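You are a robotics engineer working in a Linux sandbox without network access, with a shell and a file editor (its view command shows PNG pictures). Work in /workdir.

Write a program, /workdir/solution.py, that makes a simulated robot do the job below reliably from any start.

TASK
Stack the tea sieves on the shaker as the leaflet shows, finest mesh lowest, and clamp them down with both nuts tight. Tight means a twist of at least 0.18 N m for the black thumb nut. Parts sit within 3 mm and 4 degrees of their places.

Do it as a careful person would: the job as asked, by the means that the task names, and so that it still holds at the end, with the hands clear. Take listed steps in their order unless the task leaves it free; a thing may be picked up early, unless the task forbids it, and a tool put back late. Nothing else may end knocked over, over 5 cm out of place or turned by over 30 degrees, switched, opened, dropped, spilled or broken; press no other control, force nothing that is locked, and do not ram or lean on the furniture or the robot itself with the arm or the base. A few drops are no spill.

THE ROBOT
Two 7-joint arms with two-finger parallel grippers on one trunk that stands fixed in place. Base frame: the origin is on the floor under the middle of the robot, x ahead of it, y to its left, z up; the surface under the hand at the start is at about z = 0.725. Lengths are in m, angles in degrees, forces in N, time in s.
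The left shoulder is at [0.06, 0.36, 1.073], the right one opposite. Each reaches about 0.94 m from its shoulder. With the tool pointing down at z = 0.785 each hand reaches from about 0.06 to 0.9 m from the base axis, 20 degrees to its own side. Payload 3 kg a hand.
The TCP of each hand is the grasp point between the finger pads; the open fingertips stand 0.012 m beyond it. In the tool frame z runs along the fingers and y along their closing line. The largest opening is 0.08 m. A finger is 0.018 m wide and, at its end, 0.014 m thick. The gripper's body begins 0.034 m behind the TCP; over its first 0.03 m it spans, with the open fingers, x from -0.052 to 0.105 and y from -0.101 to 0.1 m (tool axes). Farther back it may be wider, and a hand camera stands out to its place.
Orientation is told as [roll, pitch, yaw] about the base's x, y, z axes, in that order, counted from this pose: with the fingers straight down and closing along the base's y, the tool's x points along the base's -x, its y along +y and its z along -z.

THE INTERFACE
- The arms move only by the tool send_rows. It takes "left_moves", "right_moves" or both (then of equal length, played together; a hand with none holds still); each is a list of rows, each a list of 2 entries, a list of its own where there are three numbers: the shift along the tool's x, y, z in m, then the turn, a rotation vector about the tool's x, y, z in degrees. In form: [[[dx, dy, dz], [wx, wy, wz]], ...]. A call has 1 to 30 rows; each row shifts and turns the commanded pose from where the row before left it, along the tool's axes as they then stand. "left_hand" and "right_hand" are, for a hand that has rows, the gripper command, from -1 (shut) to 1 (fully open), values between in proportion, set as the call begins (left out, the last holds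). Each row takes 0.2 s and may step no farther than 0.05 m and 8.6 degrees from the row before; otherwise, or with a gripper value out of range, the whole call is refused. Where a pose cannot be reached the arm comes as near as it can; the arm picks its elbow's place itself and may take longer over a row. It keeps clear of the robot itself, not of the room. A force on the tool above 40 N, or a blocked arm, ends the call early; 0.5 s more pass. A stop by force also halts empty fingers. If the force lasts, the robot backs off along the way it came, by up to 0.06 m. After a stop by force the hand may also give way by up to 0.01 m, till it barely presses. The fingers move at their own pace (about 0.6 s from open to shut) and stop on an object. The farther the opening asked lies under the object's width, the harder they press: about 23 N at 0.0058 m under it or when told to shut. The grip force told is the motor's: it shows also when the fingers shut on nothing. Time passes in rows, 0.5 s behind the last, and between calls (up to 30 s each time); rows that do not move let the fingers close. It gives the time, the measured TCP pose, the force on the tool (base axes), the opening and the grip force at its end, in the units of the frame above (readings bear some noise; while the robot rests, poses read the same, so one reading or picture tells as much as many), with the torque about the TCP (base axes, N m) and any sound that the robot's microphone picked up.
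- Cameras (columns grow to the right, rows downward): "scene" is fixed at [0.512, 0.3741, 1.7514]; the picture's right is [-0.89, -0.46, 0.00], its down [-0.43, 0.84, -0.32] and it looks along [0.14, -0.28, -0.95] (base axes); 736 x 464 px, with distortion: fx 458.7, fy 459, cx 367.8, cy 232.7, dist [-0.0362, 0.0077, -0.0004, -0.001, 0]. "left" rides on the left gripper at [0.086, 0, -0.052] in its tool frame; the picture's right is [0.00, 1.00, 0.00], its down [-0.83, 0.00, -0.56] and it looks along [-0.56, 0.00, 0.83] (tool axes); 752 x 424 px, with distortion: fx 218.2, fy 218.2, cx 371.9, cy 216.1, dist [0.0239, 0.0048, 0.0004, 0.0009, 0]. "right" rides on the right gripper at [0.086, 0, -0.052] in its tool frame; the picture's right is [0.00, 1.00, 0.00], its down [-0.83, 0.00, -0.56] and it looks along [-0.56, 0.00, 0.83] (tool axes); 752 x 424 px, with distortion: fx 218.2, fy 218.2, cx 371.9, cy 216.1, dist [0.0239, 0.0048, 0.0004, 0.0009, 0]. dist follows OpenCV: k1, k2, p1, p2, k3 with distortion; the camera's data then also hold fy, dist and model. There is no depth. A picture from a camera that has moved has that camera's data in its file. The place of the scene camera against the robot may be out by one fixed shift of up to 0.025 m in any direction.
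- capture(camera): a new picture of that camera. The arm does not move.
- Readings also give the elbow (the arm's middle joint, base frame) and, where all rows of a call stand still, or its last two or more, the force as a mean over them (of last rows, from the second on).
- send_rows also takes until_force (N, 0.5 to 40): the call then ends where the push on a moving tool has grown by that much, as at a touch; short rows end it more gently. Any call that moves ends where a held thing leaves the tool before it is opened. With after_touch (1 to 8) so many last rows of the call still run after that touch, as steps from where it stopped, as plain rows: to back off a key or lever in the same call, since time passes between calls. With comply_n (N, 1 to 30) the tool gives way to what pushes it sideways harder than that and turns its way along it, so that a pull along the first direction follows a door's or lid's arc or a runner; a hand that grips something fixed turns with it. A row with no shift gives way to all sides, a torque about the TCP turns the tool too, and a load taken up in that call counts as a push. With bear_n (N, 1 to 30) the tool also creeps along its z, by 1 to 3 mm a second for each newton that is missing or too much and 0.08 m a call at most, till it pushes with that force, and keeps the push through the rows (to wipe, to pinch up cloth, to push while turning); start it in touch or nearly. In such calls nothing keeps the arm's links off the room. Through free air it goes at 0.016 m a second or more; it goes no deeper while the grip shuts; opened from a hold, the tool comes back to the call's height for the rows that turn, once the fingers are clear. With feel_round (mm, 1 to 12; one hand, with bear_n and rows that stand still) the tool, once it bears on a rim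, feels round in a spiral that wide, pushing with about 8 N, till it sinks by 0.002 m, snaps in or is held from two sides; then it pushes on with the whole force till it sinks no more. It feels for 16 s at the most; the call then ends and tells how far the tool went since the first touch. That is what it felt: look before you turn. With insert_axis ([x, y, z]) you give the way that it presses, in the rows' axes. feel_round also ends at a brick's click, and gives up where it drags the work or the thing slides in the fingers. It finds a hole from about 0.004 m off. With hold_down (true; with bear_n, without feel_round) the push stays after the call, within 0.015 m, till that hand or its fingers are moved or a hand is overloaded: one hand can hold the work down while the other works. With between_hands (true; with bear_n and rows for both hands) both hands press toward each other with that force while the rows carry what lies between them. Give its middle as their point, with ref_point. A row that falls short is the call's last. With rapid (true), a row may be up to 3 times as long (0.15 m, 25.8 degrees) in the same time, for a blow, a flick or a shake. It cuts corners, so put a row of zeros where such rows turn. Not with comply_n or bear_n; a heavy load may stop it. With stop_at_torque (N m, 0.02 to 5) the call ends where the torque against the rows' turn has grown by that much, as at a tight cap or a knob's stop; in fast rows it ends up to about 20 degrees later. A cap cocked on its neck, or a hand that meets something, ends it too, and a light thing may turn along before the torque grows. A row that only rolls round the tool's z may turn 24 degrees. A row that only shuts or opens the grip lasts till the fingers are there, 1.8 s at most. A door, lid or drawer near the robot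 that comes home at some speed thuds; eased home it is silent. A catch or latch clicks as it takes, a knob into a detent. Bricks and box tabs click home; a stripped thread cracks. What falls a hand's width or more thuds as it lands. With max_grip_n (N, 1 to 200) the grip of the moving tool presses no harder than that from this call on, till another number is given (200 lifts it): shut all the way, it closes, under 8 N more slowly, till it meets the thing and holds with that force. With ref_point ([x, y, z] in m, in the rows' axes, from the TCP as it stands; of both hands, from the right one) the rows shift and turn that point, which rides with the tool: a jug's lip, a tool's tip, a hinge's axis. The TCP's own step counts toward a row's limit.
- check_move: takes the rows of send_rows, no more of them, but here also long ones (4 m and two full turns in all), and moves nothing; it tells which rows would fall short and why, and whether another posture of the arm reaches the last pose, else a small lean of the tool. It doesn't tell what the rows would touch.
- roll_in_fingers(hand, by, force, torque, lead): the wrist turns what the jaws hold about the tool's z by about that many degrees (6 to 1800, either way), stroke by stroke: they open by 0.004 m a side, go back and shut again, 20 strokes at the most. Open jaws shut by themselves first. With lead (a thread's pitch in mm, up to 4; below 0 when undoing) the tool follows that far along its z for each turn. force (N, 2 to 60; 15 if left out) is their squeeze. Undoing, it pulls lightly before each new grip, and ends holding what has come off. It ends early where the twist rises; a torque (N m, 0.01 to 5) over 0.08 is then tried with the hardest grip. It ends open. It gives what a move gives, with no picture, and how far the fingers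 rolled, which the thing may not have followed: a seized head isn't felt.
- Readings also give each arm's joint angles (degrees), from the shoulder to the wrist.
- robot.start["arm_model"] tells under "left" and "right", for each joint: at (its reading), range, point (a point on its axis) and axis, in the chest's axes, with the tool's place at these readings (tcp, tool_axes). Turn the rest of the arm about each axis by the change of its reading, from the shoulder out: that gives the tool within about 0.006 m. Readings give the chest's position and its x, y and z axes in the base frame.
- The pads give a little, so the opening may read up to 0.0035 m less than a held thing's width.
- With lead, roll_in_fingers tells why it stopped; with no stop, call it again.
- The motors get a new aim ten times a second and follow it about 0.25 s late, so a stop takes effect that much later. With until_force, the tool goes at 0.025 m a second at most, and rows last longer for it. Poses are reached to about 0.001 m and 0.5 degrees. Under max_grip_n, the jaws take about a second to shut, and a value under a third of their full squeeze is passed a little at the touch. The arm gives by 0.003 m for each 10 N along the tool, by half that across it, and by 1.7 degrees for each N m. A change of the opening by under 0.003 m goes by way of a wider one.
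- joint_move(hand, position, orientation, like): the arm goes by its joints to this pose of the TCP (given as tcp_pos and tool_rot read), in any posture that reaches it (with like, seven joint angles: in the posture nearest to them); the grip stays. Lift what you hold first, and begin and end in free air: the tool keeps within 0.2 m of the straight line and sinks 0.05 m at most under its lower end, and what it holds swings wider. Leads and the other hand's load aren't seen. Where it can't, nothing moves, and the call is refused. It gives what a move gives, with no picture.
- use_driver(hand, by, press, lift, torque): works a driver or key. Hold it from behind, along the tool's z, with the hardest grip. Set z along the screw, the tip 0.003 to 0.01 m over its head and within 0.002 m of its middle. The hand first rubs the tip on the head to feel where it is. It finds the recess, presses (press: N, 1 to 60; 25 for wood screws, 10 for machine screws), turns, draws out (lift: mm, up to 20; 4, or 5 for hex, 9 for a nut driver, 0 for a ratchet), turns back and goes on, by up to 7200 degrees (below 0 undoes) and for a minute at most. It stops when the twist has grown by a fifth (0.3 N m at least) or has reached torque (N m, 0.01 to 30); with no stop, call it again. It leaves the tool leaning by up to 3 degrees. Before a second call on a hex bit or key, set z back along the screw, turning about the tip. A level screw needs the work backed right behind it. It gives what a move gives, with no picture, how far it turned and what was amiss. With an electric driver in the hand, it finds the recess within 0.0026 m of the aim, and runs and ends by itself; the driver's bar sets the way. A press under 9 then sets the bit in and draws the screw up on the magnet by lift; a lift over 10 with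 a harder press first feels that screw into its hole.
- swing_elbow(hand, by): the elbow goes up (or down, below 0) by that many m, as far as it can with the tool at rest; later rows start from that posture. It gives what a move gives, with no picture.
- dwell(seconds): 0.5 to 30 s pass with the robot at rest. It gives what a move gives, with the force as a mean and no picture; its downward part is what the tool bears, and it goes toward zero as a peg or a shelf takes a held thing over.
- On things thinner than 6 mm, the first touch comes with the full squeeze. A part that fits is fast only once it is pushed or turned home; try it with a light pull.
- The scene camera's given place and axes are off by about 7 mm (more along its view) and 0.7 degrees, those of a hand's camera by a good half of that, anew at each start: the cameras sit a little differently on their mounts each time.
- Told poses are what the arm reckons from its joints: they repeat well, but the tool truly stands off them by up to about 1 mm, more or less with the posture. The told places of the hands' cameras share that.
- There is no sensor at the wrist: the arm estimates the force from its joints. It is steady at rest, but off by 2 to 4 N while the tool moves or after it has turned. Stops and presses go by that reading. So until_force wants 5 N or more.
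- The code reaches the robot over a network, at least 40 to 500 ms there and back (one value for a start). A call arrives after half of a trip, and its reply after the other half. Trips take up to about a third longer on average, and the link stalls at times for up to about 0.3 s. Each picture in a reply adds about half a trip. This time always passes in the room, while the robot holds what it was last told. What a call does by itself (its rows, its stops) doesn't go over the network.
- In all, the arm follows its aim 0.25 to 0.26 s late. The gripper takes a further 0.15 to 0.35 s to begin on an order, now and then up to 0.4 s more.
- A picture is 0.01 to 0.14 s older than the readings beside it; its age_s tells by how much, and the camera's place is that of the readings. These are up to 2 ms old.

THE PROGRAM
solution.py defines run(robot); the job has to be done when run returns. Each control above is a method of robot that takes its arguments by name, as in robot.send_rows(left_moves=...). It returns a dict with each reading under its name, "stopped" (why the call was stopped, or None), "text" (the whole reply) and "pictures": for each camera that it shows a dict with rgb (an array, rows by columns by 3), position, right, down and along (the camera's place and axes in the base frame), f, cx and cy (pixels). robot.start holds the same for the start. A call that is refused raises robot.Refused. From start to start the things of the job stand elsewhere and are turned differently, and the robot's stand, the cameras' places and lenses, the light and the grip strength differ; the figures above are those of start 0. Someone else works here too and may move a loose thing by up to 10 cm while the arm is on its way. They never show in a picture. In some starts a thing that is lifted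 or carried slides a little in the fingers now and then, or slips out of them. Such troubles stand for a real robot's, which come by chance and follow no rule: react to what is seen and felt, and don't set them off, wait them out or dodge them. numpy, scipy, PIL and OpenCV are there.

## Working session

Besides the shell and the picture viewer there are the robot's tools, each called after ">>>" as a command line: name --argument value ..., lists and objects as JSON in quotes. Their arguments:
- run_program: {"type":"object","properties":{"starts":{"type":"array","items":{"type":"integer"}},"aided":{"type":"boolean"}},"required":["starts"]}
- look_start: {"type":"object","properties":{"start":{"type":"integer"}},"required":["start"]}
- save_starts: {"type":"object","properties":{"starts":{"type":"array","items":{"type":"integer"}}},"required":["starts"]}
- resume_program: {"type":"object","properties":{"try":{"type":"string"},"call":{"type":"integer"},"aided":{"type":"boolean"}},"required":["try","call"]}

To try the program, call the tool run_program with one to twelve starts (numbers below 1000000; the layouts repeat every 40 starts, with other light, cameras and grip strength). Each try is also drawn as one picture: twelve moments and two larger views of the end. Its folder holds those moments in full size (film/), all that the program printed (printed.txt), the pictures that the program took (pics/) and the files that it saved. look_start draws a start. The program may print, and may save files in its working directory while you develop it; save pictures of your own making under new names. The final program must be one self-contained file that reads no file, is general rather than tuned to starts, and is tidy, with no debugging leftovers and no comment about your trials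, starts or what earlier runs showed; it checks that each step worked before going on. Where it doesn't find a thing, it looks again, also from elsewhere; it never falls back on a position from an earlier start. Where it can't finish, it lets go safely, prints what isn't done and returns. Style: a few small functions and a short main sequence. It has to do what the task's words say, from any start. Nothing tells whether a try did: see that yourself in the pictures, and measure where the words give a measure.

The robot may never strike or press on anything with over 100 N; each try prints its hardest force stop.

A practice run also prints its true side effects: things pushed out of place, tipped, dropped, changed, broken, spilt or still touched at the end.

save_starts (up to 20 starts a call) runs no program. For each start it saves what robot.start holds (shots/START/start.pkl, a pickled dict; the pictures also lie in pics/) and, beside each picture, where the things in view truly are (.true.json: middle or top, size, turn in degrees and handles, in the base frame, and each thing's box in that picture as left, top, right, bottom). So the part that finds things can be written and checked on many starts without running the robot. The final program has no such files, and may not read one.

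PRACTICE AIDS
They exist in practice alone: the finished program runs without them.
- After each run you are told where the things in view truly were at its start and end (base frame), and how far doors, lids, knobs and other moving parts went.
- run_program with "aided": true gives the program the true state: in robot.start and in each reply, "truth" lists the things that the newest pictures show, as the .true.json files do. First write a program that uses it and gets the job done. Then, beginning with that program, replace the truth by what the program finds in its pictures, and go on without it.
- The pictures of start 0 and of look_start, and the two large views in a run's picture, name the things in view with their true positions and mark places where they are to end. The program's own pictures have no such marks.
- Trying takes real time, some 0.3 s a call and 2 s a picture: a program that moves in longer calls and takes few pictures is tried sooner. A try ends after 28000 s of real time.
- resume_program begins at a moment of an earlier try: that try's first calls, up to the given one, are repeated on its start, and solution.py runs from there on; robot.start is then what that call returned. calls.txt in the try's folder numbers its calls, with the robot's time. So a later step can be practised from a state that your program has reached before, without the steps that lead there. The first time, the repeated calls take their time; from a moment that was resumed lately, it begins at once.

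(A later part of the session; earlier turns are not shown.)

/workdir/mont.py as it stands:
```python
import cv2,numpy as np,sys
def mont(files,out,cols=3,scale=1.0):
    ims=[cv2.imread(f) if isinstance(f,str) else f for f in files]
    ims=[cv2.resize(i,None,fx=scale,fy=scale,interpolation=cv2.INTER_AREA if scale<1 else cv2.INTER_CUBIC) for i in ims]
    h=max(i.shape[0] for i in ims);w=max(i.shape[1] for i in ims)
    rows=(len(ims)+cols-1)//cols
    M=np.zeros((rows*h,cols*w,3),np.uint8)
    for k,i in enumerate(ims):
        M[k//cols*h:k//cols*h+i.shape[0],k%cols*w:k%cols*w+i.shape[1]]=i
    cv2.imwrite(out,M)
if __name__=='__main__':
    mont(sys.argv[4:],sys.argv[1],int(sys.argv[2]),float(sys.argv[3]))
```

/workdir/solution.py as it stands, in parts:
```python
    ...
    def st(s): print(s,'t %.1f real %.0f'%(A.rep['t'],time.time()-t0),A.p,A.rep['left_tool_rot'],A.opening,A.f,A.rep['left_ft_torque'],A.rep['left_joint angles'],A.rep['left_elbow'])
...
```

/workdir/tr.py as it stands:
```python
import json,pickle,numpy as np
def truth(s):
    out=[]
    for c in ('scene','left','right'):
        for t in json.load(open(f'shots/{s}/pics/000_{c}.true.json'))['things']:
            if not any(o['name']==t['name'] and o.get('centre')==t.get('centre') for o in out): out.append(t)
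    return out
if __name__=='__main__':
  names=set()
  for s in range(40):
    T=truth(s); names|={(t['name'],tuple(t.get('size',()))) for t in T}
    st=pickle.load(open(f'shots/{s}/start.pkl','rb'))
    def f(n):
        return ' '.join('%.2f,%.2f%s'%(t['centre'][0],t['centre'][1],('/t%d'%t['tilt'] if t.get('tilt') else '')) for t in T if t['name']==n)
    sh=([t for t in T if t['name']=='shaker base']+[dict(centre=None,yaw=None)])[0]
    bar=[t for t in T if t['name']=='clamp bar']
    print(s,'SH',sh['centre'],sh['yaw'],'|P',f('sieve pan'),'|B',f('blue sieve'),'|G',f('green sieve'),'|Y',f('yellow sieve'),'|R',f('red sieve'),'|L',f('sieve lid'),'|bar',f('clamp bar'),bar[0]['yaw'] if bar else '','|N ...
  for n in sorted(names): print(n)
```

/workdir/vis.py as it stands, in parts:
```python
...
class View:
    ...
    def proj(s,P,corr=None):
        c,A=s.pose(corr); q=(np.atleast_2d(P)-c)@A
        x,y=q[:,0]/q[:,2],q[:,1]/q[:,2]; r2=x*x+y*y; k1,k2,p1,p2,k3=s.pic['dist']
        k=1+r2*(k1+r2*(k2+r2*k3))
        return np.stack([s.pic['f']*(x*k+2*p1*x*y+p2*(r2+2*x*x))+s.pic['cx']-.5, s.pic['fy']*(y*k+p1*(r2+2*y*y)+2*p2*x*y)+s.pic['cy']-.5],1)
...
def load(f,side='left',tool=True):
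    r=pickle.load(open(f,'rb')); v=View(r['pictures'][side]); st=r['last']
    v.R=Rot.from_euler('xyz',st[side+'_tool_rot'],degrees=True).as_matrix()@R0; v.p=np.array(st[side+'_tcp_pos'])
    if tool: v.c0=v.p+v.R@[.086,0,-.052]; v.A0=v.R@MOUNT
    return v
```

```bash
cd /workdir && cat cal1.py && cat solution.py && ls runs && python3 -c "
import pickle
d=pickle.load(open('shots/6/start.pkl','rb'))
for k,v in d.items():
    if k=='pictures':
        for c,p in v.items(): print(c,{a:(b if a!='rgb' else b.shape) for a,b in p.items()})
    else: print(k,v)
"
```

```text
from vis import *
from mont import mont
V=[load(f) for f in sorted(glob.glob('runs/006_start6/c*.pkl'))]
# x: corr6, cx,cy,ztop, ro, ri, h, ri_bottom, dcx,dcy
def model(x,v,sel=None):
    c=np.array([x[6],x[7],x[8]]); _,u=circ(1,0,120)
    cam=v.c0-c
    if sel is None:
        f=((cam-0.055*u)*u).sum(1)>0
        sel=f
    Po=c+u*x[9]+np.outer(sel,[0,0,-x[11]])
    Pi=np.where(sel[:,None],c+u*x[10],c+u*x[12]+[0,0,-x[11]])
    return np.vstack([Po,Pi]),np.vstack([u,-u]),sel
x=np.array([0,0,0,0,0,0,0.6,0.04,0.768,0.056,0.05,0.005,0.049,0,0,0])
vs=V[:8]
def pr(v,P,x):
    q=v.proj(P,x[:6]); return (q-[372,216])*(1+x[15])+[372,216]+x[13:15]
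import sys
for w in (8,5,3,2,2):
    obs=[]
    for v in vs:
        P,N,sel=model(x,v); q=pr(v,P,x); t=pr(v,P+1e-4*np.cross([0,0,1],N),x)-q; n=np.c_[t[:,1],-t[:,0]]; n/=np.linalg.norm(n,axis=1)[:,None]
        n*=np.sign(((pr(v,P+1e-4*N,x)-q)*n).sum(1))[:,None]
        s=np.arange(-w,w+.01,.25); pts=q[:,None]+s[None,:,None]*n[:,None]
        g=map_coordinates(v.gray,[pts[...,1]+.5*n[:,None,1],pts[...,0]+.5*n[:,None,0]],order=3)-map_coordinates(v.gray,[pts[...,1]-.5*n[:,None,1],pts[...,0]-.5*n[:,None,0]],order=3)
        i=g.argmax(1).clip(1,len(s)-2); r=np.arange(len(i)); a,b,c=g[r,i-1],g[r,i],g[r,i+1]
        d=s[i]+.25*np.clip(.5*(a-c)/(a-2*b+c-1e-9),-1,1); ok=b>25
        obs.append((sel,q+d[:,None]*n,n,ok))
    def res(x):
        return np.concatenate([((pr(v,model(x,v,sel)[0],x)-e)*n).sum(1)[ok] for v,(sel,e,n,ok) in zip(vs,obs)]+[x[13:16]*(1e4 if len(sys.argv)<2 else 0)*np.array([1,1,100])])
    r=least_squares(res,x,loss='cauchy',f_scale=max(.3,w/8),x_scale=np.r_[np.full(13,1e-3),1,1,1e-3]); x=r.x
    print(np.round(x[:3]*1e3,2),np.round(np.degrees(x[3:6]),2),np.round(x[6:13]*1e3,2),x[13:].round(3),np.median(abs(r.fun)))
for v,(sel,e,n,ok) in zip(vs,obs):
    d=((pr(v,model(x,v,sel)[0],x)-e)*n).sum(1); ok=ok&(abs(d)<1); print(ok.sum(),np.linalg.lstsq(n[ok],d[ok])[0].round(2),d[ok].std().round(2))
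np.save('corr6.npy',x[:6])
for v in V: v.corr=x[:6]
mont([draw(v,[model(x,v)[0]]) for v in vs],'v/a.png',4)
import sys; sys.path.insert(0,'/workdir')
from base import *
Z=[[0,0,0],[0,0,0]]
def run(robot):
    if 'left_tcp_pos' not in robot.start: robot.start=robot.dwell(seconds=0.5)
    L=Arm(robot,'left'); Rr=Arm(robot,'right')
    def tr(A,name): return [(t['centre'],t['yaw'],t['tilt'],t['foot_top_z']) for t in robot.capture(camera=A.side)['truth'] if t['name'] in name]
    N=('black thumb nut','clamp bar')
    A=L; t0=time.time()
    def st(s): print(s,'t %.1f real %.0f'%(A.rep['t'],time.time()-t0),A.p,A.rep['left_tool_rot'],A.opening,A.f,A.rep['left_ft_torque'],A.rep['left_joint angles'],A.rep['left_elbow'])
    def lean(yaw,th): return Rot.from_euler('z',yaw,degrees=True).as_matrix()@rpy(0,th,0)
    st('0'); A.go(A.p+[0,0,.05]); A.go([.672,.212,1.03],lean(90,20),hand=.25); st('over')
    A.take(robot.swing_elbow(hand='left',by=.3)); st('swung')
    g=np.array([.672,.212,.749]); A.go(g+[0,0,.03],lean(90,20)); st('low'); A.go(g,lean(90,20),step=.02); A.grip(0); st('nut2')
    A.go([.672,.212,1.02],lean(90,20)); print(tr(A,N)); A.go([.6,-.036,1.02],lean(0,20)); 
    for i in range(2): A.go([.6,-.036,.996],lean(0,20),step=.01)
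    st('hover'); print(tr(A,N)); A.snap('e0')
    A.go([.6,-.036,.975],lean(0,20),step=.002,until_force=5); st('touch'); print(tr(A,N))
    z=A.p[2]
    def turn(a,b,z,**k):
        n=int(np.ceil(abs(a-b)/8.4)); return A.send([Z]+A.rows([([.6,-.036,A.p[2]+(z-A.p[2])*i/n],lean(a+(b-a)*i/n,20)) for i in range(1,n+1)],turn=8.6),**k)
    turn(0,-140,z)
    for i in range(9):
        turn(-140,60,z,hand=.05); z-=.00125*200/360
        turn(60,-140,z,hand=-1,stop_at_torque=.4); st('in'); 
        if i%2==0: print(tr(A,N))
    turn(-140,60,z,hand=.05)
003_start1
004_start1
005_start1
006_start6
007_start6
008_start6
009_start6
010_start6
011_start6
012_start6
013_start6
stopped None
text t: 0.0
left_tcp_pos: [0.5091, 0.2498, 1.0356]
left_tool_rot: [0.0, 0.0, 0.0]
left_ft_force: [0.0, 0.0, 0.0]
left_ft_torque: [0.0, 0.0, 0.0]
left_opening: 0.08
left_gripper_force: 0.1
left_joint angles: [6.2, -12.3, 7.4, 137.8, 1.9, 54.4, 12.3]
left_elbow: [0.0708, 0.3478, 1.3991]
right_tcp_pos: [0.551, -0.2356, 1.0719]
right_tool_rot: [0.0, -0.1, 0.1]
right_ft_force: [0.0, 0.0, 0.0]
right_ft_torque: [0.0, 0.0, 0.0]
right_opening: 0.08
right_gripper_force: 0.1
right_joint angles: [8.6, -7.0, 5.5, 126.5, 0.7, 60.3, 13.6]
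right_elbow: [0.1009, -0.3459, 1.3968]
chest position: [-0.0, 0.0001, 1.073]
chest axes: [[1.0, 0.0, 0.0], [0.0, 1.0, 0.0], [0.0, 0.0, 1.0]]
t 0.0
left_tcp_pos [0.5091, 0.2498, 1.0356]
left_tool_rot [0.0, 0.0, 0.0]
left_ft_force [0.0, 0.0, 0.0]
left_ft_torque [0.0, 0.0, 0.0]
left_opening 0.08
left_gripper_force 0.1
left_joint angles [6.2, -12.3, 7.4, 137.8, 1.9, 54.4, 12.3]
left_elbow [0.0708, 0.3478, 1.3991]
right_tcp_pos [0.551, -0.2356, 1.0719]
right_tool_rot [0.0, -0.1, 0.1]
right_ft_force [0.0, 0.0, 0.0]
right_ft_torque [0.0, 0.0, 0.0]
right_opening 0.08
right_gripper_force 0.1
right_joint angles [8.6, -7.0, 5.5, 126.5, 0.7, 60.3, 13.6]
right_elbow [0.1009, -0.3459, 1.3968]
chest position [-0.0, 0.0001, 1.073]
chest axes [[1.0, 0.0, 0.0], [0.0, 1.0, 0.0], [0.0, 0.0, 1.0]]
scene {'position': array([ 0.2128, -0.0339,  1.7575]), 'right': array([ 0.3725, -0.928 ,  0.    ]), 'down': array([-0.8933, -0.3585, -0.271 ]), 'along': array([ 0.2515,  0.1009, -0.9626]), 'f': 419.2, 'cx': 367.8, 'cy': 232.7, 'fy': 419.5, 'dist': array([-0.0362,  0.0077, -0.0004, -0.001 ,  0.    ]), 'model': 'radial', 'age_s': 0.082, 'rgb': (464, 736, 3)}
right {'position': array([ 0.4645, -0.2352,  1.1242]), 'right': array([-9.e-04,  1.e+00, -3.e-04]), 'down': array([0.8271, 0.0009, 0.562 ]), 'along': array([ 5.620e-01,  2.000e-04, -8.271e-01]), 'f': 218.2, 'cx': 371.9, 'cy': 216.1, 'fy': 218.2, 'dist': array([0.0239, 0.0048, 0.0004, 0.0009, 0.    ]), 'model': 'radial', 'age_s': 0.024, 'rgb': (424, 752, 3)}
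left {'position': array([0.4222, 0.2499, 1.087 ]), 'right': array([ 6.e-04,  1.e+00, -1.e-04]), 'down': array([ 8.279e-01, -4.000e-04,  5.610e-01]), 'along': array([ 5.610e-01, -4.000e-04, -8.279e-01]), 'f': 218.2, 'cx': 371.9, 'cy': 216.1, 'fy': 218.2, 'dist': array([0.0239, 0.0048, 0.0004, 0.0009, 0.    ]), 'model': 'radial', 'age_s': 0.033, 'rgb': (424, 752, 3)}
arm_model {'left': {'at': [6.18, -12.29, 7.41, 137.79, 1.94, 54.4, 12.26], 'range': [[-164.0, 164.0], [-99.0, 99.0], [-164.0, 164.0], [6.0, 174.0], [-164.0, 164.0], [-33.0, 179.0], [-209.0, 119.0]], 'point': [[0.06, 0.36, 0.0], [0.06, 0.36, 0.0], [-0.0068, 0.3672, 0.3088], [0.0715, 0.3481, 0.3262], [0.4229, 0.2686, 0.1697], [0.4229, 0.2686, 0.1697], [0.5089, 0.2499, 0.0627]], 'axis': [[0.0, 0.0, -1.0], [0.1076, 0.9942, 0.0], [0.2115, -0.0229, -0.9771], [0.232, 0.9723, 0.0274], [-0.7946, 0.1731, 0.582], [0.2128, 0.9771, -0.0002], [-0.0001, 0.0002, 1.0]], 'slides': [False, False, False, False, False, False, False], 'tcp': [0.5089, 0.2499, -0.0373], 'tool_axes': [[-1.0, 0.0005, -0.0001], [0.0005, 1.0, -0.0002], [0.0001, -0.0002, -1.0]]}, 'right': {'at': [8.59, -6.99, 5.49, 126.55, 0.69, 60.35, 13.64], 'range': [[-164.0, 164.0], [-99.0, 99.0], [-164.0, 164.0], [6.0, 174.0], [-164.0, 164.0], [-33.0, 179.0], [-209.0, 119.0]], 'point': [[0.06, -0.36, 0.0], [0.06, -0.36, 0.0], [0.022, -0.3657, 0.3136], [0.1014, -0.3458, 0.3236], [0.4652, -0.2562, 0.2058], [0.4652, -0.2562, 0.2058], [0.5508, -0.2354, 0.0989]], 'axis': [[0.0, 0.0, 1.0], [-0.1494, 0.9888, 0.0], [-0.1204, -0.0182, 0.9926], [-0.2426, 0.9701, -0.0116], [0.845, 0.2054, -0.4937], [-0.2368, 0.9715, -0.0012], [0.0014, -0.0009, -1.0]], 'slides': [False, False, False, False, False, False, False], 'tcp': [0.551, -0.2355, -0.0011], 'tool_axes': [[-1.0, -0.0011, -0.0014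], [-0.0011, 1.0, -0.0009], [0.0014, -0.0009, -1.0]]}}
```

```bash
cd /workdir && for r in 012_start6 013_start6; do echo == $r; ls runs/$r; cat runs/$r/printed.txt | cut -c1-330; tail -5 runs/$r/calls.txt | cut -c1-200; done; python3 tr.py | cut -c1-250
```

```text
== 012_start6
calls.txt
film
film.png
pics
printed.txt
solution.py
STOP stopped in row 3 (left hand): the torque grew by the amount asked; the commanded pose is now the measured one
in t 194.8 real 3 [0.5997 0.1165 0.98  ] [0.0, 0.0, -7.6] 0.0312 [ 0.3 -1.  -2.1] [0.17, -0.04, -0.08] 13.5
back t 198.9 real 8 [0.5999 0.1159 0.981 ] [-0.1, 0.1, 137.2] 0.0422 [ 0.9 -0.6 -2.2] [0.03, -0.02, 0.19] 118.6
in t 202.2 real 18 [0.6001 0.1162 0.9799] [-0.2, 0.0, -102.6] 0.031 [-4.8  1.4  3. ] [0.23, -0.37, -0.26] -116.8
[([0.599, 0.04, 0.953], -90.0, 0, [0.948, 0.958]), ([0.6, 0.116, 0.973], -4.0, 0, [0.964, 0.981]), ([0.672, 0.212, 0.741], -167.0, 0, [0.733, 0.749])]
back t 205.5 real 23 [0.5999 0.1161 0.9798] [0.0, 0.2, 137.7] 0.042 [ 0.8  0.1 -0.1] [-0.12, 0.14, -0.1] 119.0
STOP stopped in row 2 (left hand): the torque grew by the amount asked; the commanded pose is now the measured one
in t 206.7 real 28 [0.6003 0.1162 0.9796] [0.0, 0.2, 137.4] 0.03 [-0.6  0.8  0.3] [0.02, -0.08, 0.06] 118.7
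back t 208.1 real 30 [0.6002 0.1161 0.9796] [0.1, 0.2, 138.0] 0.0422 [-1.4  1.2  0.3] [-0.08, -0.26, -0.04] 118.8
STOP stopped in row 2 (left hand): the torque grew by the amount asked; the commanded pose is now the measured one
in t 209.7 real 34 [0.6003 0.1162 0.9796] [0.0, 0.2, 129.8] 0.03 [ 0.2 -1.5 -0.8] [0.11, 0.04, 0.08] 110.9
back t 211.3 real 36 [0.6005 0.1164 0.9794] [0.1, 0.3, 138.1] 0.0422 [-0.3 -0.3  0.1] [0.04, 0.12, 0.09] 118.7
in t 214.7 real 45 [0.6002 0.1169 0.9786] [0.0, -0.1, -101.9] 0.0306 [-3.8  1.8  1.8] [0.22, -0.31, -0.26] -117.9
[([0.599, 0.04, 0.953], -90.0, 0, [0.948, 0.958]), ([0.6, 0.116, 0.972], 108.0, 0, [0.964, 0.98]), ([0.672, 0.212, 0.741], -167.0, 0, [0.733, 0.749])]
back t 219.0 real 51 [0.6003 0.1164 0.9779] [0.0, 0.2, 138.0] 0.0416 [ 0.2  0.3 -0.9] [0.09, -0.14, -0.12] 118.7
STOP stopped in row 3 (left hand): the torque grew by the amount asked; the commanded pose is now the measured one
in t 220.4 real 56 [0.5997 0.1166 0.9781] [-0.1, 0.0, 135.7] 0.03 [0.2 3.  2. ] [-0.2, 0.21, 0.22] 116.5
back t 221.8 real 60 [0.5998 0.1166 0.978 ] [-0.1, 0.0, 137.9] 0.0422 [ 1.3 -1.1  0.5] [0.01, 0.18, 0.14] 118.7
in t 225.5 real 72 [0.5999 0.1168 0.9771] [0.0, -0.1, -102.2] 0.03 [-6.7  4.6  2.6] [0.25, -0.48, -0.17] -116.3
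back t 229.8 real 78 [0.6002 0.1156 0.9767] [-0.2, 0.1, 137.9] 0.0422 [-0.8  1.1 -1.8] [-0.08, 0.02, -0.14] 118.9
STOP stopped in row 2 (left hand): the torque grew by the amount asked; the commanded pose is now the measured one
in t 231.2 real 81 [0.6002 0.1161 0.9766] [-0.1, 0.0, 136.6] 0.031 [-2.4  0.2  3. ] [0.01, -0.05, -0.02] 117.5
[([0.599, 0.04, 0.953], -90.0, 0, [0.948, 0.958]), ([0.599, 0.116, 0.971], -141.0, 0, [0.963, 0.979]), ([0.672, 0.212, 0.741], -167.0, 0, [0.733, 0.749])]
STOP stopped in row 2 (left hand): the arm was blocked (forearm on something outside); the commanded pose is now the measured one
STOP stopped in row 2 (left hand): the arm was blocked (forearm on something outside); the commanded pose is now the measured one
nut2 t 246.3 real 107 [0.6806 0.2577 0.8062] [2.0, -0.9, -88.5] 0.0 [-4.7  0.1  3.6] [0.32, -0.43, -0.02] -119.9
STOP stopped in row 1 (left hand): the arm was blocked (forearm on something outside); the commanded pose is now the measured one
[([0.599, 0.04, 0.953], -90.0, 0, [0.948, 0.958]), ([0.599, 0.116, 0.971], -150.0, 0, [0.963, 0.979]), ([0.672, 0.212, 0.741], -167.0, 0, [0.733, 0.749])]
216 247.2 s send_rows
217 248.9 s send_rows
218 251.9 s send_rows
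219 253.1 s send_rows
220 253.1 s capture
== 013_start6
calls.txt
e0.pkl
film
film.png
pics
printed.txt
solution.py
0 t 344.6 real 0 [0.6004 0.1165 0.9744] [0.4, 0.7, 139.6] 0.0471 [-1.4  0.7  0.4] [0.03, -0.03, -0.07] [-7.2, 15.9, 32.8, 115.9, -10.3, 50.5, -189.3] [0.217, 0.3351, 1.3579]
over t 347.9 real 4 [0.6625 0.1992 1.03  ] [1.1, 17.6, 97.2] 0.0502 [-1.   0.5  0.3] [0.23, 0.02, -0.1] [-50.2, 98.7, 112.2, 104.0, -83.4, 98.8, -208.7] [0.3219, 0.5548, 1.0559]
swung t 348.8 real 4 [0.6624 0.1982 1.0295] [1.1, 17.4, 97.3] 0.0502 [-2.1  1.5  0.9] [0.09, 0.06, -0.17] [-50.1, 98.6, 112.2, 103.9, -83.4, 98.9, -208.6] [0.322, 0.5539, 1.0569]
low t 349.6 real 6 [0.6614 0.1982 1.0183] [1.1, 17.4, 97.3] 0.0502 [-0.7  1.2  0.2] [0.06, -0.2, -0.08] [-50.8, 99.2, 111.0, 104.9, -84.1, 98.0, -208.6] [0.3197, 0.5571, 1.051]
nut2 t 351.9 real 9 [0.6599 0.198  0.9991] [1.1, 17.4, 97.3] 0.0 [-0.9  0.9  1.3] [0.07, -0.09, -0.14] [-52.4, 98.8, 108.1, 106.3, -83.9, 95.1, -208.9] [0.3149, 0.5631, 1.05]
[([0.599, 0.041, 0.953], -90.0, 0, [0.948, 0.958]), ([0.6, 0.116, 0.966], -148.0, 0, [0.958, 0.974]), ([0.672, 0.212, 0.741], -167.0, 0, [0.733, 0.749])]
hover t 355.0 real 14 [0.6583 0.195  1.0016] [1.6, 17.5, 97.4] 0.0 [-1.7  0.1  1.5] [0.29, -0.23, -0.09] [-52.1, 98.5, 108.2, 106.1, -83.2, 95.2, -208.5] [0.3163, 0.5611, 1.052]
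[([0.599, 0.041, 0.953], -90.0, 0, [0.948, 0.958]), ([0.6, 0.116, 0.966], -148.0, 0, [0.958, 0.974]), ([0.672, 0.212, 0.741], -167.0, 0, [0.733, 0.749])]
touch t 361.9 real 24 [0.6473 0.1723 1.0047] [1.9, 17.5, 94.7] 0.0 [0.  1.9 0.6] [-0.22, -0.1, -0.07] [-50.1, 98.3, 108.4, 106.5, -82.5, 95.6, -208.7] [0.3229, 0.5528, 1.053]
[([0.599, 0.041, 0.953], -90.0, 0, [0.948, 0.958]), ([0.6, 0.116, 0.966], -148.0, 0, [0.958, 0.974]), ([0.672, 0.212, 0.741], -167.0, 0, [0.733, 0.749])]
in t 379.0 real 43 [ 0.5994 -0.036   1.0029] [-0.1, 20.0, -140.1] 0.0 [-3.6  2.4  3.3] [0.2, -0.07, -0.29] [-15.5, 59.2, 82.6, 94.1, -77.6, 90.1, -64.5] [0.349, 0.3549, 1.2261]
[([0.599, 0.041, 0.953], -90.0, 0, [0.948, 0.958]), ([0.6, 0.116, 0.966], -148.0, 0, [0.958, 0.974]), ([0.672, 0.212, 0.741], -167.0, 0, [0.733, 0.749])]
in t 391.4 real 55 [ 0.5996 -0.0363  1.0037] [0.0, 20.0, -140.2] 0.0 [-4.9  0.8  2.7] [0.07, -0.41, -0.25] [-15.2, 57.6, 81.2, 94.1, -76.1, 88.7, -64.8] [0.3452, 0.3531, 1.2322]
in t 403.7 real 66 [ 0.6    -0.0358  1.0034] [-0.3, 20.4, -140.5] 0.0 [-2.1  0.7  2.7] [0.11, -0.25, -0.23] [-14.6, 56.2, 79.8, 94.0, -75.0, 87.9, -65.3] [0.3421, 0.3499, 1.2369]
[([0.599, 0.041, 0.953], -90.0, 0, [0.948, 0.958]), ([0.6, 0.116, 0.966], -148.0, 0, [0.958, 0.974]), ([0.672, 0.212, 0.741], -167.0, 0, [0.733, 0.749])]
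in t 416.3 real 79 [ 0.5994 -0.0371  1.0009] [-0.5, 19.8, -140.6] 0.0 [-4.9  3.   1.3] [0.02, -0.4, -0.46] [-14.3, 55.8, 79.1, 93.8, -74.0, 87.2, -65.6] [0.3419, 0.3481, 1.2379]
in t 428.6 real 90 [ 0.5994 -0.0364  1.0012] [0.0, 19.9, -140.5] 0.0 [-3.6  2.1  3.9] [0.06, -0.19, -0.27] [-14.6, 54.9, 78.6, 94.4, -73.5, 86.1, -65.5] [0.34, 0.349, 1.2411]
[([0.599, 0.041, 0.953], -90.0, 0, [0.948, 0.958]), ([0.6, 0.116, 0.966], -148.0, 0, [0.958, 0.974]), ([0.672, 0.212, 0.741], -167.0, 0, [0.733, 0.749])]
in t 441.2 real 101 [ 0.6003 -0.0358  1.0007] [0.0, 19.9, -140.3] 0.0 [-2.4  1.7  2.5] [-0.02, -0.13, -0.15] [-14.5, 54.2, 77.8, 94.4, -72.8, 85.4, -65.6] [0.3381, 0.3479, 1.2439]
in t 453.8 real 111 [ 0.599  -0.0362  1.0016] [0.1, 20.3, -140.6] 0.0 [-3.3  1.5  1.9] [-0.05, -0.11, -0.34] [-14.3, 52.9, 76.9, 94.9, -72.0, 84.4, -65.8] [0.3349, 0.3471, 1.2489]
[([0.599, 0.041, 0.953], -90.0, 0, [0.948, 0.958]), ([0.6, 0.116, 0.966], -148.0, 0, [0.958, 0.974]), ([0.672, 0.212, 0.741], -167.0, 0, [0.733, 0.749])]
in t 466.2 real 123 [ 0.5996 -0.0363  0.9986] [-0.3, 20.2, -140.5] 0.0 [-2.9 -0.1  3.2] [0.29, -0.05, -0.29] [-13.7, 53.1, 76.4, 94.4, -71.8, 84.7, -65.8] [0.336, 0.3451, 1.247]
in t 478.7 real 133 [ 0.5997 -0.0358  0.9986] [0.1, 20.0, -140.0] 0.0 [-4.5  2.3  1.6] [-0.03, -0.17, -0.22] [-14.2, 53.9, 77.2, 94.5, -72.5, 85.0, -65.2] [0.338, 0.348, 1.245]
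[([0.599, 0.041, 0.953], -90.0, 0, [0.948, 0.958]), ([0.6, 0.116, 0.966], -148.0, 0, [0.958, 0.974]), ([0.672, 0.212, 0.741], -167.0, 0, [0.733, 0.749])]
239 466.2 s send_rows
240 472.4 s send_rows
241 478.7 s send_rows
242 478.8 s capture
243 484.9 s send_rows
0 SH [0.8, 0.04, 0.854] -90.0 |P 0.69,-0.22 |B 0.85,-0.27 |G 0.86,0.32 |Y 0.69,0.24 |R 0.82,-0.13 |L 0.61,-0.06 |bar 0.64,0.09 -47.0 |N 0.62,0.46 0.59,0.29/t8
1 SH [0.6, -0.06, 0.854] -90.0 |P 0.47,-0.37 |B 0.62,-0.37 |G 0.72,0.24/t7 |Y 0.40,0.27/t8 |R 0.62,-0.24 |L 0.47,-0.23 |bar 0.40,-0.03/t14 81.0 |N 0.71,0.13/t9 0.57,0.39
2 SH [0.75, 0.04, 0.854] -90.0 |P 0.62,-0.27 |B 0.77,-0.27 |G 0.76,0.41/t9 |Y 0.58,0.37 |R 0.77,-0.14 |L 0.62,-0.14 |bar 0.58,0.11 -54.0 |N 0.79,0.17 0.63,0.25
3 SH [0.65, 0.09, 0.854] -90.0 |P 0.49,-0.21 |B 0.67,-0.22 |G 0.67,0.47/t8 |Y 0.49,0.42 |R 0.67,-0.09 |L 0.50,-0.08 |bar 0.52,0.09 -90.0 |N 0.44,0.10/t31 0.46,0.25
4 SH [0.75, -0.06, 0.854] -90.0 |P 0.62,-0.37 |B 0.77,-0.37 |G 0.86,0.24/t8 |Y 0.61,0.32/t8 |R 0.77,-0.24 |L 0.62,-0.23 |bar 0.53,-0.24 -89.0 |N 0.82,0.13 0.70,0.08
5 SH [0.6, 0.24, 0.854] -90.0 |P 0.42,-0.07 |B 0.62,-0.07 |G 0.67,0.61/t7 |Y 0.53,0.60 |R 0.62,0.06 |L 0.47,0.07 |bar 0.42,0.26 71.0 |N 0.63,0.46 0.71,0.28/t39
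6 SH [0.6, 0.04, 0.854] -90.0 |P 0.47,-0.27 |B 0.62,-0.27 |G 0.64,0.36 |Y 0.44,0.38 |R 0.62,-0.14 |L 0.47,-0.14 |bar 0.38,-0.16 -88.0 |N 0.46,0.21 0.67,0.21
7 SH [0.7, -0.06, 0.854] -90.0 |P 0.57,-0.37 |B 0.77,-0.37 |G 0.74,0.15 |Y 0.54,0.34/t6 |R 0.72,-0.24 |L 0.57,-0.23 |bar 0.54,0.00 -126.0 |N 0.54,-0.12 0.60,-0.14
8 SH [0.75, -0.06, 0.854] -90.0 |P 0.59,-0.36 |B 0.77,-0.37 |G 0.86,0.28/t7 |Y 0.66,0.23 |R 0.75,-0.24 |L 0.62,-0.23 |bar 0.57,0.00 -120.0 |N 0.54,-0.14/t10 0.81,0.12
9 SH [0.75, 0.09, 0.854] -90.0 |P 0.62,-0.22 |B 0.77,-0.22 |G 0.77,0.47/t8 |Y 0.60,0.32 |R 0.77,-0.09 |L 0.62,-0.09 |bar 0.58,0.12 145.0 |N 0.85,0.37 0.73,0.23
10 SH [0.7, -0.06, 0.854] -90.0 |P 0.57,-0.37 |B 0.72,-0.37 |G 0.70,0.34/t6 |Y 0.54,0.29 |R 0.72,-0.24 |L 0.57,-0.23 |bar 0.53,0.09 126.0 |N 0.49,-0.10/t9 0.68,0.16
11 SH None None |P 0.59,-0.32 |B 0.72,-0.32 |G 0.81,0.33/t7 |Y 0.54,0.31 |R 0.72,-0.19 |L 0.53,-0.18 |bar 0.52,-0.00 -102.0 |N 0.49,0.14/t10 0.61,0.14
12 SH [0.5, -0.06, 0.854] -90.0 |P 0.36,-0.37 |B 0.52,-0.37 |G 0.50,0.26 |Y 0.34,0.19 |R 0.52,-0.24 |L 0.38,-0.23 |bar 0.35,0.01 -75.0 |N 0.61,0.23/t9 0.54,0.15
13 SH [0.7, -0.01, 0.854] -90.0 |P 0.57,-0.32 |B 0.72,-0.32 |G 0.76,0.28 |Y 0.54,0.28 |R 0.72,-0.19 |L 0.57,-0.18 |bar 0.56,0.02 -111.0 |N 0.73,0.18 0.50,0.16
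14 SH [0.8, -0.06, 0.854] -90.0 |P 0.68,-0.37 |B 0.82,-0.37 |G 0.81,0.34/t6 |Y 0.66,0.28 |R 0.82,-0.24 |L 0.68,-0.23 |bar 0.57,0.06 89.0 |N 0.63,-0.15 0.59,0.19/t9
15 SH [0.75, -0.11, 0.854] -90.0 |P 0.62,-0.42 |B 0.77,-0.42 |G 0.85,0.20/t10 |Y 0.69,0.34 |R 0.77,-0.29 |L 0.62,-0.28 |bar 0.58,-0.12 46.0 |N 0.64,0.13 0.76,0.05
16 SH [0.7, 0.04, 0.854] -90.0 |P 0.59,-0.26 |B 0.72,-0.27 |G 0.81,0.36/t9 |Y 0.60,0.43/t7 |R 0.72,-0.14 |L 0.57,-0.14 |bar 0.47,0.03/t180 90.0 |N 0.60,0.27 0.52,0.18
17 SH [0.5, -0.06, 0.854] -90.0 |P 0.38,-0.37 |B 0.52,-0.37 |G 0.55,0.28 |Y 0.37,0.39 |R 0.52,-0.24 |L 0.38,-0.23 |bar 0.36,-0.06 -90.0 |N 0.51,0.18 0.61,0.07/t9
18 SH [0.7, 0.04, 0.854] -90.0 |P 0.57,-0.27 |B 0.72,-0.27 |G 0.81,0.36/t8 |Y 0.59,0.40 |R 0.72,-0.14 |L 0.57,-0.14 |bar 0.65,0.20 -5.0 |N 0.47,0.32 0.48,0.24
19 SH [0.65, -0.01, 0.854] -90.0 |P 0.53,-0.32 |B 0.67,-0.32 |G 0.74,0.37/t6 |Y 0.53,0.17 |R 0.67,-0.19 |L 0.48,-0.19 |bar 0.52,-0.01 -90.0 |N 0.47,-0.03 0.54,0.28
20 SH [0.8, -0.06, 0.854] -90.0 |P 0.68,-0.37 |B 0.82,-0.37 |G 0.77,0.32/t8 |Y 0.60,0.24/t10 |R 0.82,-0.24 |L 0.63,-0.24 |bar 0.71,0.12 175.0 |N 0.58,0.13 0.56,-0.10
21 SH [0.65, -0.01, 0.854] -90.0 |P 0.50,-0.27 |B 0.67,-0.32 |G 0.69,0.32 |Y 0.52,0.37/t8 |R 0.71,-0.20 |L 0.48,-0.13 |bar 0.44,0.08/t18 86.0 |N 0.49,0.22 0.69,0.20
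22 SH [0.65, -0.01, 0.854] -90.0 |P 0.53,-0.32 |B 0.67,-0.32 |G 0.68,0.40/t5 |Y 0.55,0.38/t7 |R 0.67,-0.19 |L 0.53,-0.18 |bar 0.54,0.02 -93.0 |N 0.43,-0.09/t8 0.48,0.13
23 SH [0.75, -0.11, 0.854] -90.0 |P 0.62,-0.42 |B 0.80,-0.42 |G 0.78,0.24 |Y 0.63,0.28/t7 |R 0.77,-0.29 |L 0.58,-0.27 |bar 0.61,-0.11 -90.0 |N 0.63,0.19 0.52,0.03
24 SH [0.75, 0.04, 0.854] -90.0 |P 0.62,-0.27 |B 0.80,-0.27 |G 0.80,0.44/t6 |Y 0.57,0.43/t6 |R 0.77,-0.14 |L 0.62,-0.14 |bar 0.69,0.26 162.0 |N 0.93,0.32 0.56,0.05
25 SH [0.55, -0.01, 0.854] -90.0 |P 0.42,-0.32 |B 0.57,-0.32 |G 0.66,0.31/t9 |Y 0.41,0.19 |R 0.57,-0.19 |L 0.42,-0.18 |bar 0.37,0.00 -62.0 |N 0.55,0.45 0.66,0.12/t10
26 SH [0.65, 0.19, 0.854] -90.0 |P 0.53,-0.12 |B 0.67,-0.12 |G 0.74,0.53/t8 |Y 0.48,0.53 |R 0.67,0.01 |L 0.53,0.01 |bar 0.52,0.19 -90.0 |N 0.42,0.22 0.76,0.14/t9
27 SH [0.7, -0.11, 0.854] -90.0 |P 0.57,-0.42 |B 0.72,-0.42 |G 0.75,0.14 |Y 0.74,0.30/t5 |R 0.72,-0.29 |L 0.59,-0.28 |bar 0.56,-0.11 -90.0 |N 0.49,-0.25/t38 0.49,-0.04/t9
28 SH [0.55, 0.19, 0.854] -90.0 |P 0.40,-0.12 |B 0.57,-0.12 |G 0.54,0.36 |Y 0.42,0.54 |R 0.57,0.01 |L 0.42,0.01 |bar 0.33,0.38/t10 -81.0 |N 0.34,0.16/t10 0.66,0.17/t38
29 SH None None |P 0.68,-0.42 |B 0.82,-0.42 |G 0.89,0.26/t6 |Y 0.68,0.24 |R 0.82,-0.29 |L 0.60,-0.21 |bar 0.76,0.13 7.0 |N 0.86,0.05 0.76,0.04
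30 SH [0.55, 0.19, 0.854] -90.0 |P 0.42,-0.12 |B 0.57,-0.12 |G 0.60,0.54 |Y 0.36,0.48 |R 0.57,0.01 |L 0.35,0.01 |bar 0.41,0.19 -90.0 |N 0.53,0.38 0.66,0.15/t10
31 SH [0.75, -0.01, 0.854] -90.0 |P 0.60,-0.32 |B 0.77,-0.32 |G 0.77,0.40/t5 |Y 0.61,0.27 |R 0.77,-0.19 |L 0.62,-0.18 |bar 0.60,0.00 -67.0 |N 0.54,0.15/t10 0.80,0.22
32 SH [0.55, -0.01, 0.854] -90.0 |P 0.42,-0.32 |B 0.57,-0.32 |G 0.63,0.38/t6 |Y 0.44,0.37/t9 |R 0.57,-0.19 |L 0.39,-0.14 |bar 0.34,0.09/t17 -92.0 |N 0.40,-0.01 0.66,0.25/t9
33 SH [0.75, -0.11, 0.854] -90.0 |P 0.62,-0.42 |B 0.80,-0.42 |G 0.79,0.18 |Y 0.62,0.27/t8 |R 0.77,-0.29 |L 0.60,-0.29 |bar 0.62,0.01 73.0 |N 0.78,0.03 0.52,-0.11
34 SH [0.75, 0.04, 0.854] -90.0 |P 0.62,-0.27 |B 0.77,-0.27 |G 0.83,0.36 |Y 0.62,0.42/t8 |R 0.77,-0.14 |L 0.58,-0.05 |bar 0.53,0.17/t12 -85.0 |N 0.62,0.16 0.67,0.22
35 SH [0.65, -0.06, 0.854] -90.0 |P 0.53,-0.37 |B 0.67,-0.37 |G 0.74,0.23 |Y 0.50,0.32/t8 |R 0.67,-0.24 |L 0.53,-0.23 |bar 0.52,-0.06 -90.0 |N 0.45,-0.08 0.56,0.10
36 SH [0.8, 0.04, 0.854] -90.0 |P 0.68,-0.27 |B 0.82,-0.27 |G 0.81,0.32 |Y 0.63,0.37 |R 0.82,-0.14 |L 0.68,-0.14 |bar 0.57,0.02 90.0 |N 0.64,0.25 0.69,0.06
37 SH [0.8, -0.01, 0.854] -90.0 |P 0.62,-0.32 |B 0.82,-0.32 |G 0.85,0.27 |Y 0.61,0.33/t7 |R 0.82,-0.19 |L 0.68,-0.18 |bar 0.62,0.01 -89.0 |N 0.63,0.14 0.72,0.18
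38 SH [0.55, -0.01, 0.854] -90.0 |P 0.39,-0.31 |B 0.57,-0.32 |G 0.66,0.30/t8 |Y 0.41,0.35 |R 0.57,-0.19 |L 0.42,-0.18 |bar 0.37,0.06 -97.0 |N 0.32,0.23 0.43,0.07
39 SH [0.75, -0.01, 0.854] -90.0 |P 0.62,-0.32 |B 0.77,-0.32 |G 0.84,0.36/t6 |Y 0.61,0.36/t10 |R 0.77,-0.19 |L 0.56,-0.14 |bar 0.62,0.08 97.0 |N 0.56,0.18 0.71,0.20
('black thumb nut', (0.032, 0.03, 0.016))
('blue sieve', (0.106, 0.106, 0.038))
('clamp bar', (0.184, 0.028, 0.01))
('folded teal t-shirt', (0.286, 0.372, 0.02))
('green sieve', (0.106, 0.106, 0.038))
('red sieve', (0.106, 0.106, 0.038))
('shaker base', (0.2, 0.14, 0.242))
('sieve leaflet', (0.42, 0.193, 0.265))
('sieve lid', (0.106, 0.106, 0.029))
('sieve pan', (0.106, 0.106, 0.038))
('sieve set board', (0.736, 0.3, 0.008))
('teal t-shirt', ())
('yellow sieve', (0.106, 0.106, 0.038))
```

```bash
cd /workdir && cat > lf.py <<'E'
import json,cv2,numpy as np
from mont import mont
ims=[]
for s in range(40):
    best=None
    for c in ('left','right'):
        for t in json.load(open(f'shots/{s}/pics/000_{c}.true.json'))['things']:
            if t['name']=='sieve leaflet':
                b=t['box']; a=(b[2]-b[0])*(b[3]-b[1])
                if best is None or a>best[0]: best=(a,c,b)
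    if best is None: ims.append(np.zeros((150,220,3),np.uint8)); continue
    im=cv2.imread(f'shots/{s}/pics/000_{best[1]}.png'); b=[int(x) for x in best[2]]
    cr=cv2.resize(im[max(b[1],0):b[3],max(b[0],0):b[2]],(220,150),interpolation=cv2.INTER_AREA); cv2.putText(cr,str(s),(2,14),0,.5,(0,0,255),1); ims.append(cr)
mont(ims,'v/a.png',8)
E
python3 lf.py; cat shots/6/pics/000_left.true.json | head -c 1500
```

```text
{"time_s": 0.0, "things": [{"name": "sieve pan", "centre": [0.475, -0.27, 0.752], "size": [0.106, 0.106, 0.038], "yaw": -90.0, "tilt": 0, "foot_top_z": [0.733, 0.771], "box": [-55, 51, 48, 150]}, {"name": "blue sieve", "centre": [0.62, -0.27, 0.752], "size": [0.106, 0.106, 0.038], "yaw": -90.0, "tilt": 0, "foot_top_z": [0.733, 0.771], "box": [4, 167, 116, 231]}, {"name": "green sieve", "centre": [0.64, 0.361, 0.752], "size": [0.106, 0.106, 0.038], "yaw": -63.0, "tilt": 0, "foot_top_z": [0.733, 0.771], "box": [401, 182, 463, 239]}, {"name": "yellow sieve", "centre": [0.444, 0.383, 0.752], "size": [0.106, 0.106, 0.038], "yaw": -122.0, "tilt": 0, "foot_top_z": [0.733, 0.771], "box": [427, 34, 521, 134]}, {"name": "red sieve", "centre": [0.62, -0.14, 0.752], "size": [0.106, 0.106, 0.038], "yaw": -90.0, "tilt": 0, "foot_top_z": [0.733, 0.771], "box": [100, 169, 190, 231]}, {"name": "sieve lid", "centre": [0.475, -0.135, 0.747], "size": [0.106, 0.106, 0.029], "yaw": -90.0, "tilt": 0, "foot_top_z": [0.733, 0.762], "box": [40, 57, 147, 146]}, {"name": "clamp bar", "centre": [0.379, -0.159, 0.73], "size": [0.184, 0.028, 0.01], "yaw": -88.0, "tilt": 0, "foot_top_z": [0.725, 0.735], "box": [-64, -23, 119, 37]}, {"name": "black thumb nut", "centre": [0.461, 0.215, 0.741], "size": [0.032, 0.03, 0.016], "yaw": -123.0, "tilt": 0, "foot_top_z": [0.733, 0.749], "box": [335,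 89, 358, 116]}, {"name": "black thumb nut", "centre": [0.672, 0.212, 0.741], "size": [0.032, 0.03, 0.016], "yaw": -167.0
```

View /workdir/v/a.png

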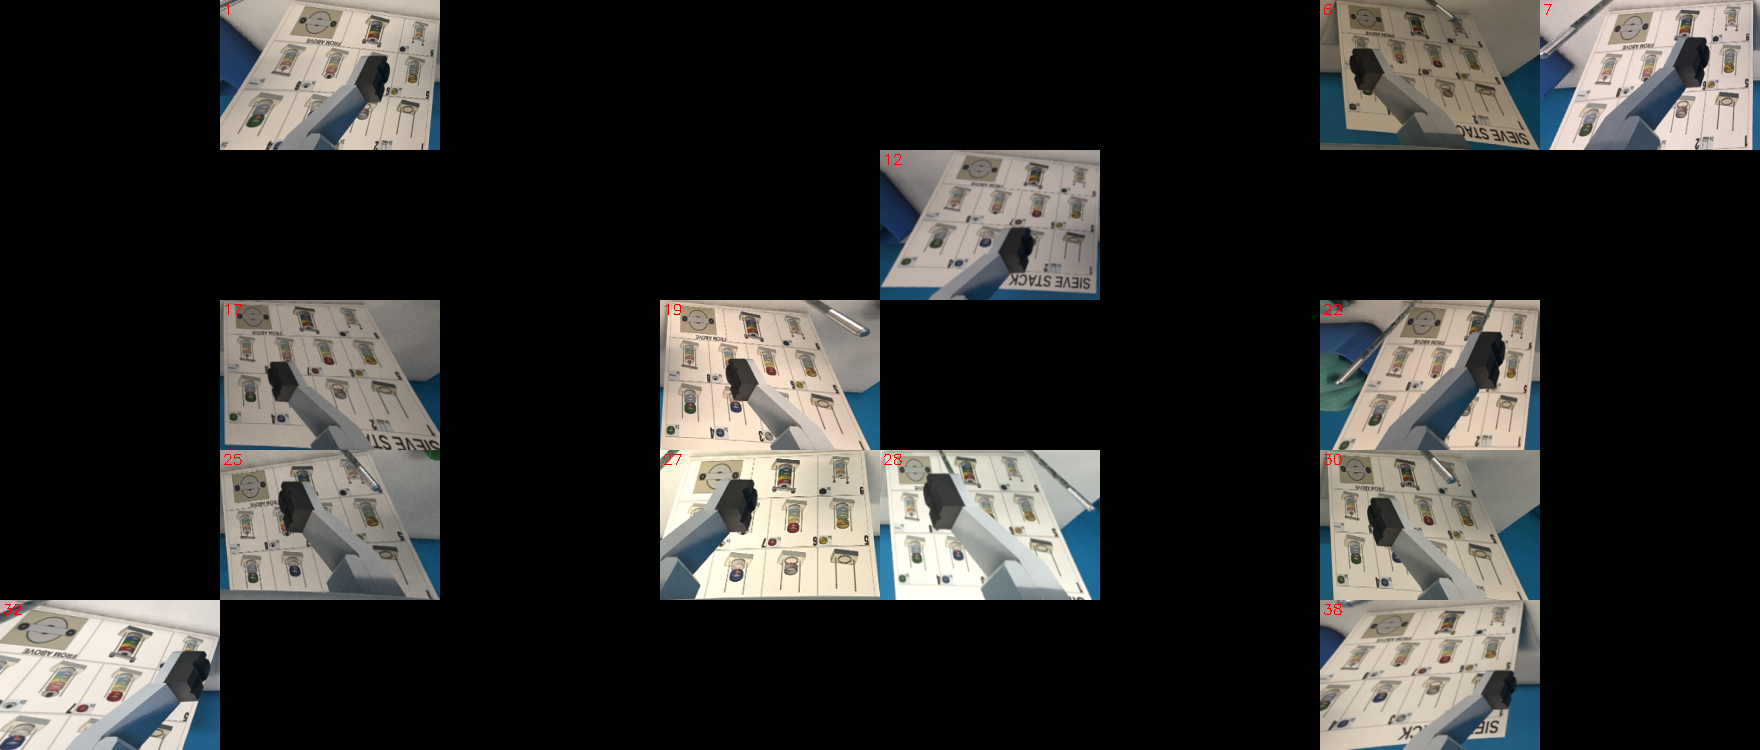

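```bash
cd /workdir && cat > lf.py <<'E'
import json,cv2,numpy as np,pickle
from mont import mont
from vis import View
from tr import truth
ims=[]
for s in range(40):
    t=[t for t in truth(s) if t['name']=='sieve leaflet']
    if not t: ims.append(np.zeros((150,280,3),np.uint8)); continue
    t=t[0]; st=pickle.load(open(f'shots/{s}/start.pkl','rb')); v=View(st['pictures']['scene'])
    a=np.radians(t['yaw']); ex=np.array([np.cos(a),np.sin(a),0]); ey=np.array([-np.sin(a),np.cos(a),0])
    U,V=np.meshgrid(np.linspace(-.22,.22,280),np.linspace(.5,-.5,150))
    P=np.array(t['centre'])+U[...,None]*ex+V[...,None]*(ey*.193+np.array([0,0,.265]))
    uv=v.proj(P.reshape(-1,3)).reshape(150,280,2).astype(np.float32)
    cr=cv2.remap(v.rgb[...,::-1].astype(np.uint8),uv[...,0],uv[...,1],cv2.INTER_CUBIC); cv2.putText(cr,str(s),(2,14),0,.5,(0,0,255),1); ims.append(cr)
mont(ims,'v/a.png',6)
E
python3 lf.py
```

```text
(no output)
```

View /workdir/v/a.png

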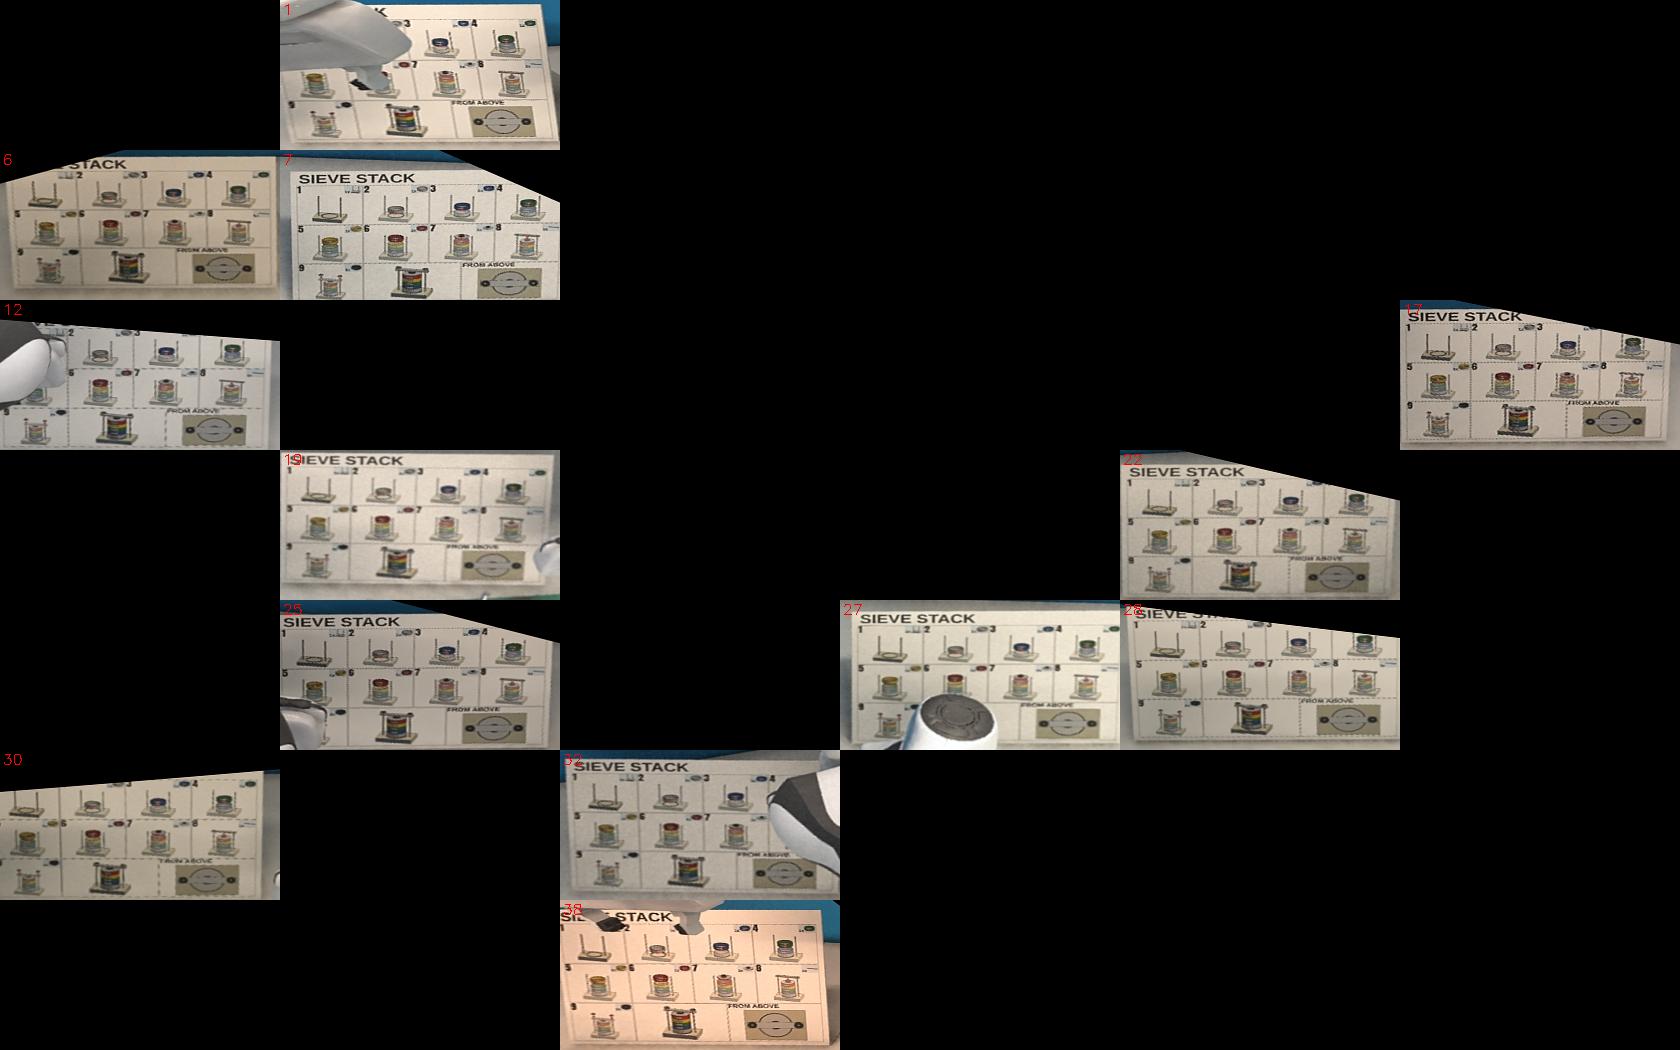

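```bash
cd /workdir && cat > lf.py <<'E'
import json,cv2,numpy as np,pickle
from mont import mont
from vis import View
from tr import truth
ims=[]
for s in range(40):
    T=truth(s)
    if any(t['name']=='sieve leaflet' for t in T): continue
    b=[t for t in T if t['name']=='sieve set board'][0]['centre']
    st=pickle.load(open(f'shots/{s}/start.pkl','rb')); v=View(st['pictures']['scene'])
    U,V=np.meshgrid(np.linspace(-.36,.36,360),np.linspace(.7,-.7,170))
    P=np.array([b[0]+.05+.265,b[1]+.02,.857])+U[...,None]*np.array([0,-1,0])+V[...,None]*np.array([.193,0,.265])
    uv=v.proj(P.reshape(-1,3)).reshape(170,360,2).astype(np.float32)
    cr=cv2.remap(v.rgb[...,::-1].astype(np.uint8),uv[...,0],uv[...,1],cv2.INTER_CUBIC); cv2.putText(cr,str(s),(2,14),0,.5,(0,0,255),1); ims.append(cr)
mont(ims,'v/a.png',5)
E
python3 lf.py
```

```text
Traceback (most recent call last):
  File "/workdir/lf.py", line 9, in <module>
    b=[t for t in T if t['name']=='sieve set board'][0]['centre']
      ~~~~~~~~~~~~~~~~~~~~~~~~~~~~~~~~~~~~~~~~~~~~~~^^^
IndexError: list index out of range
```

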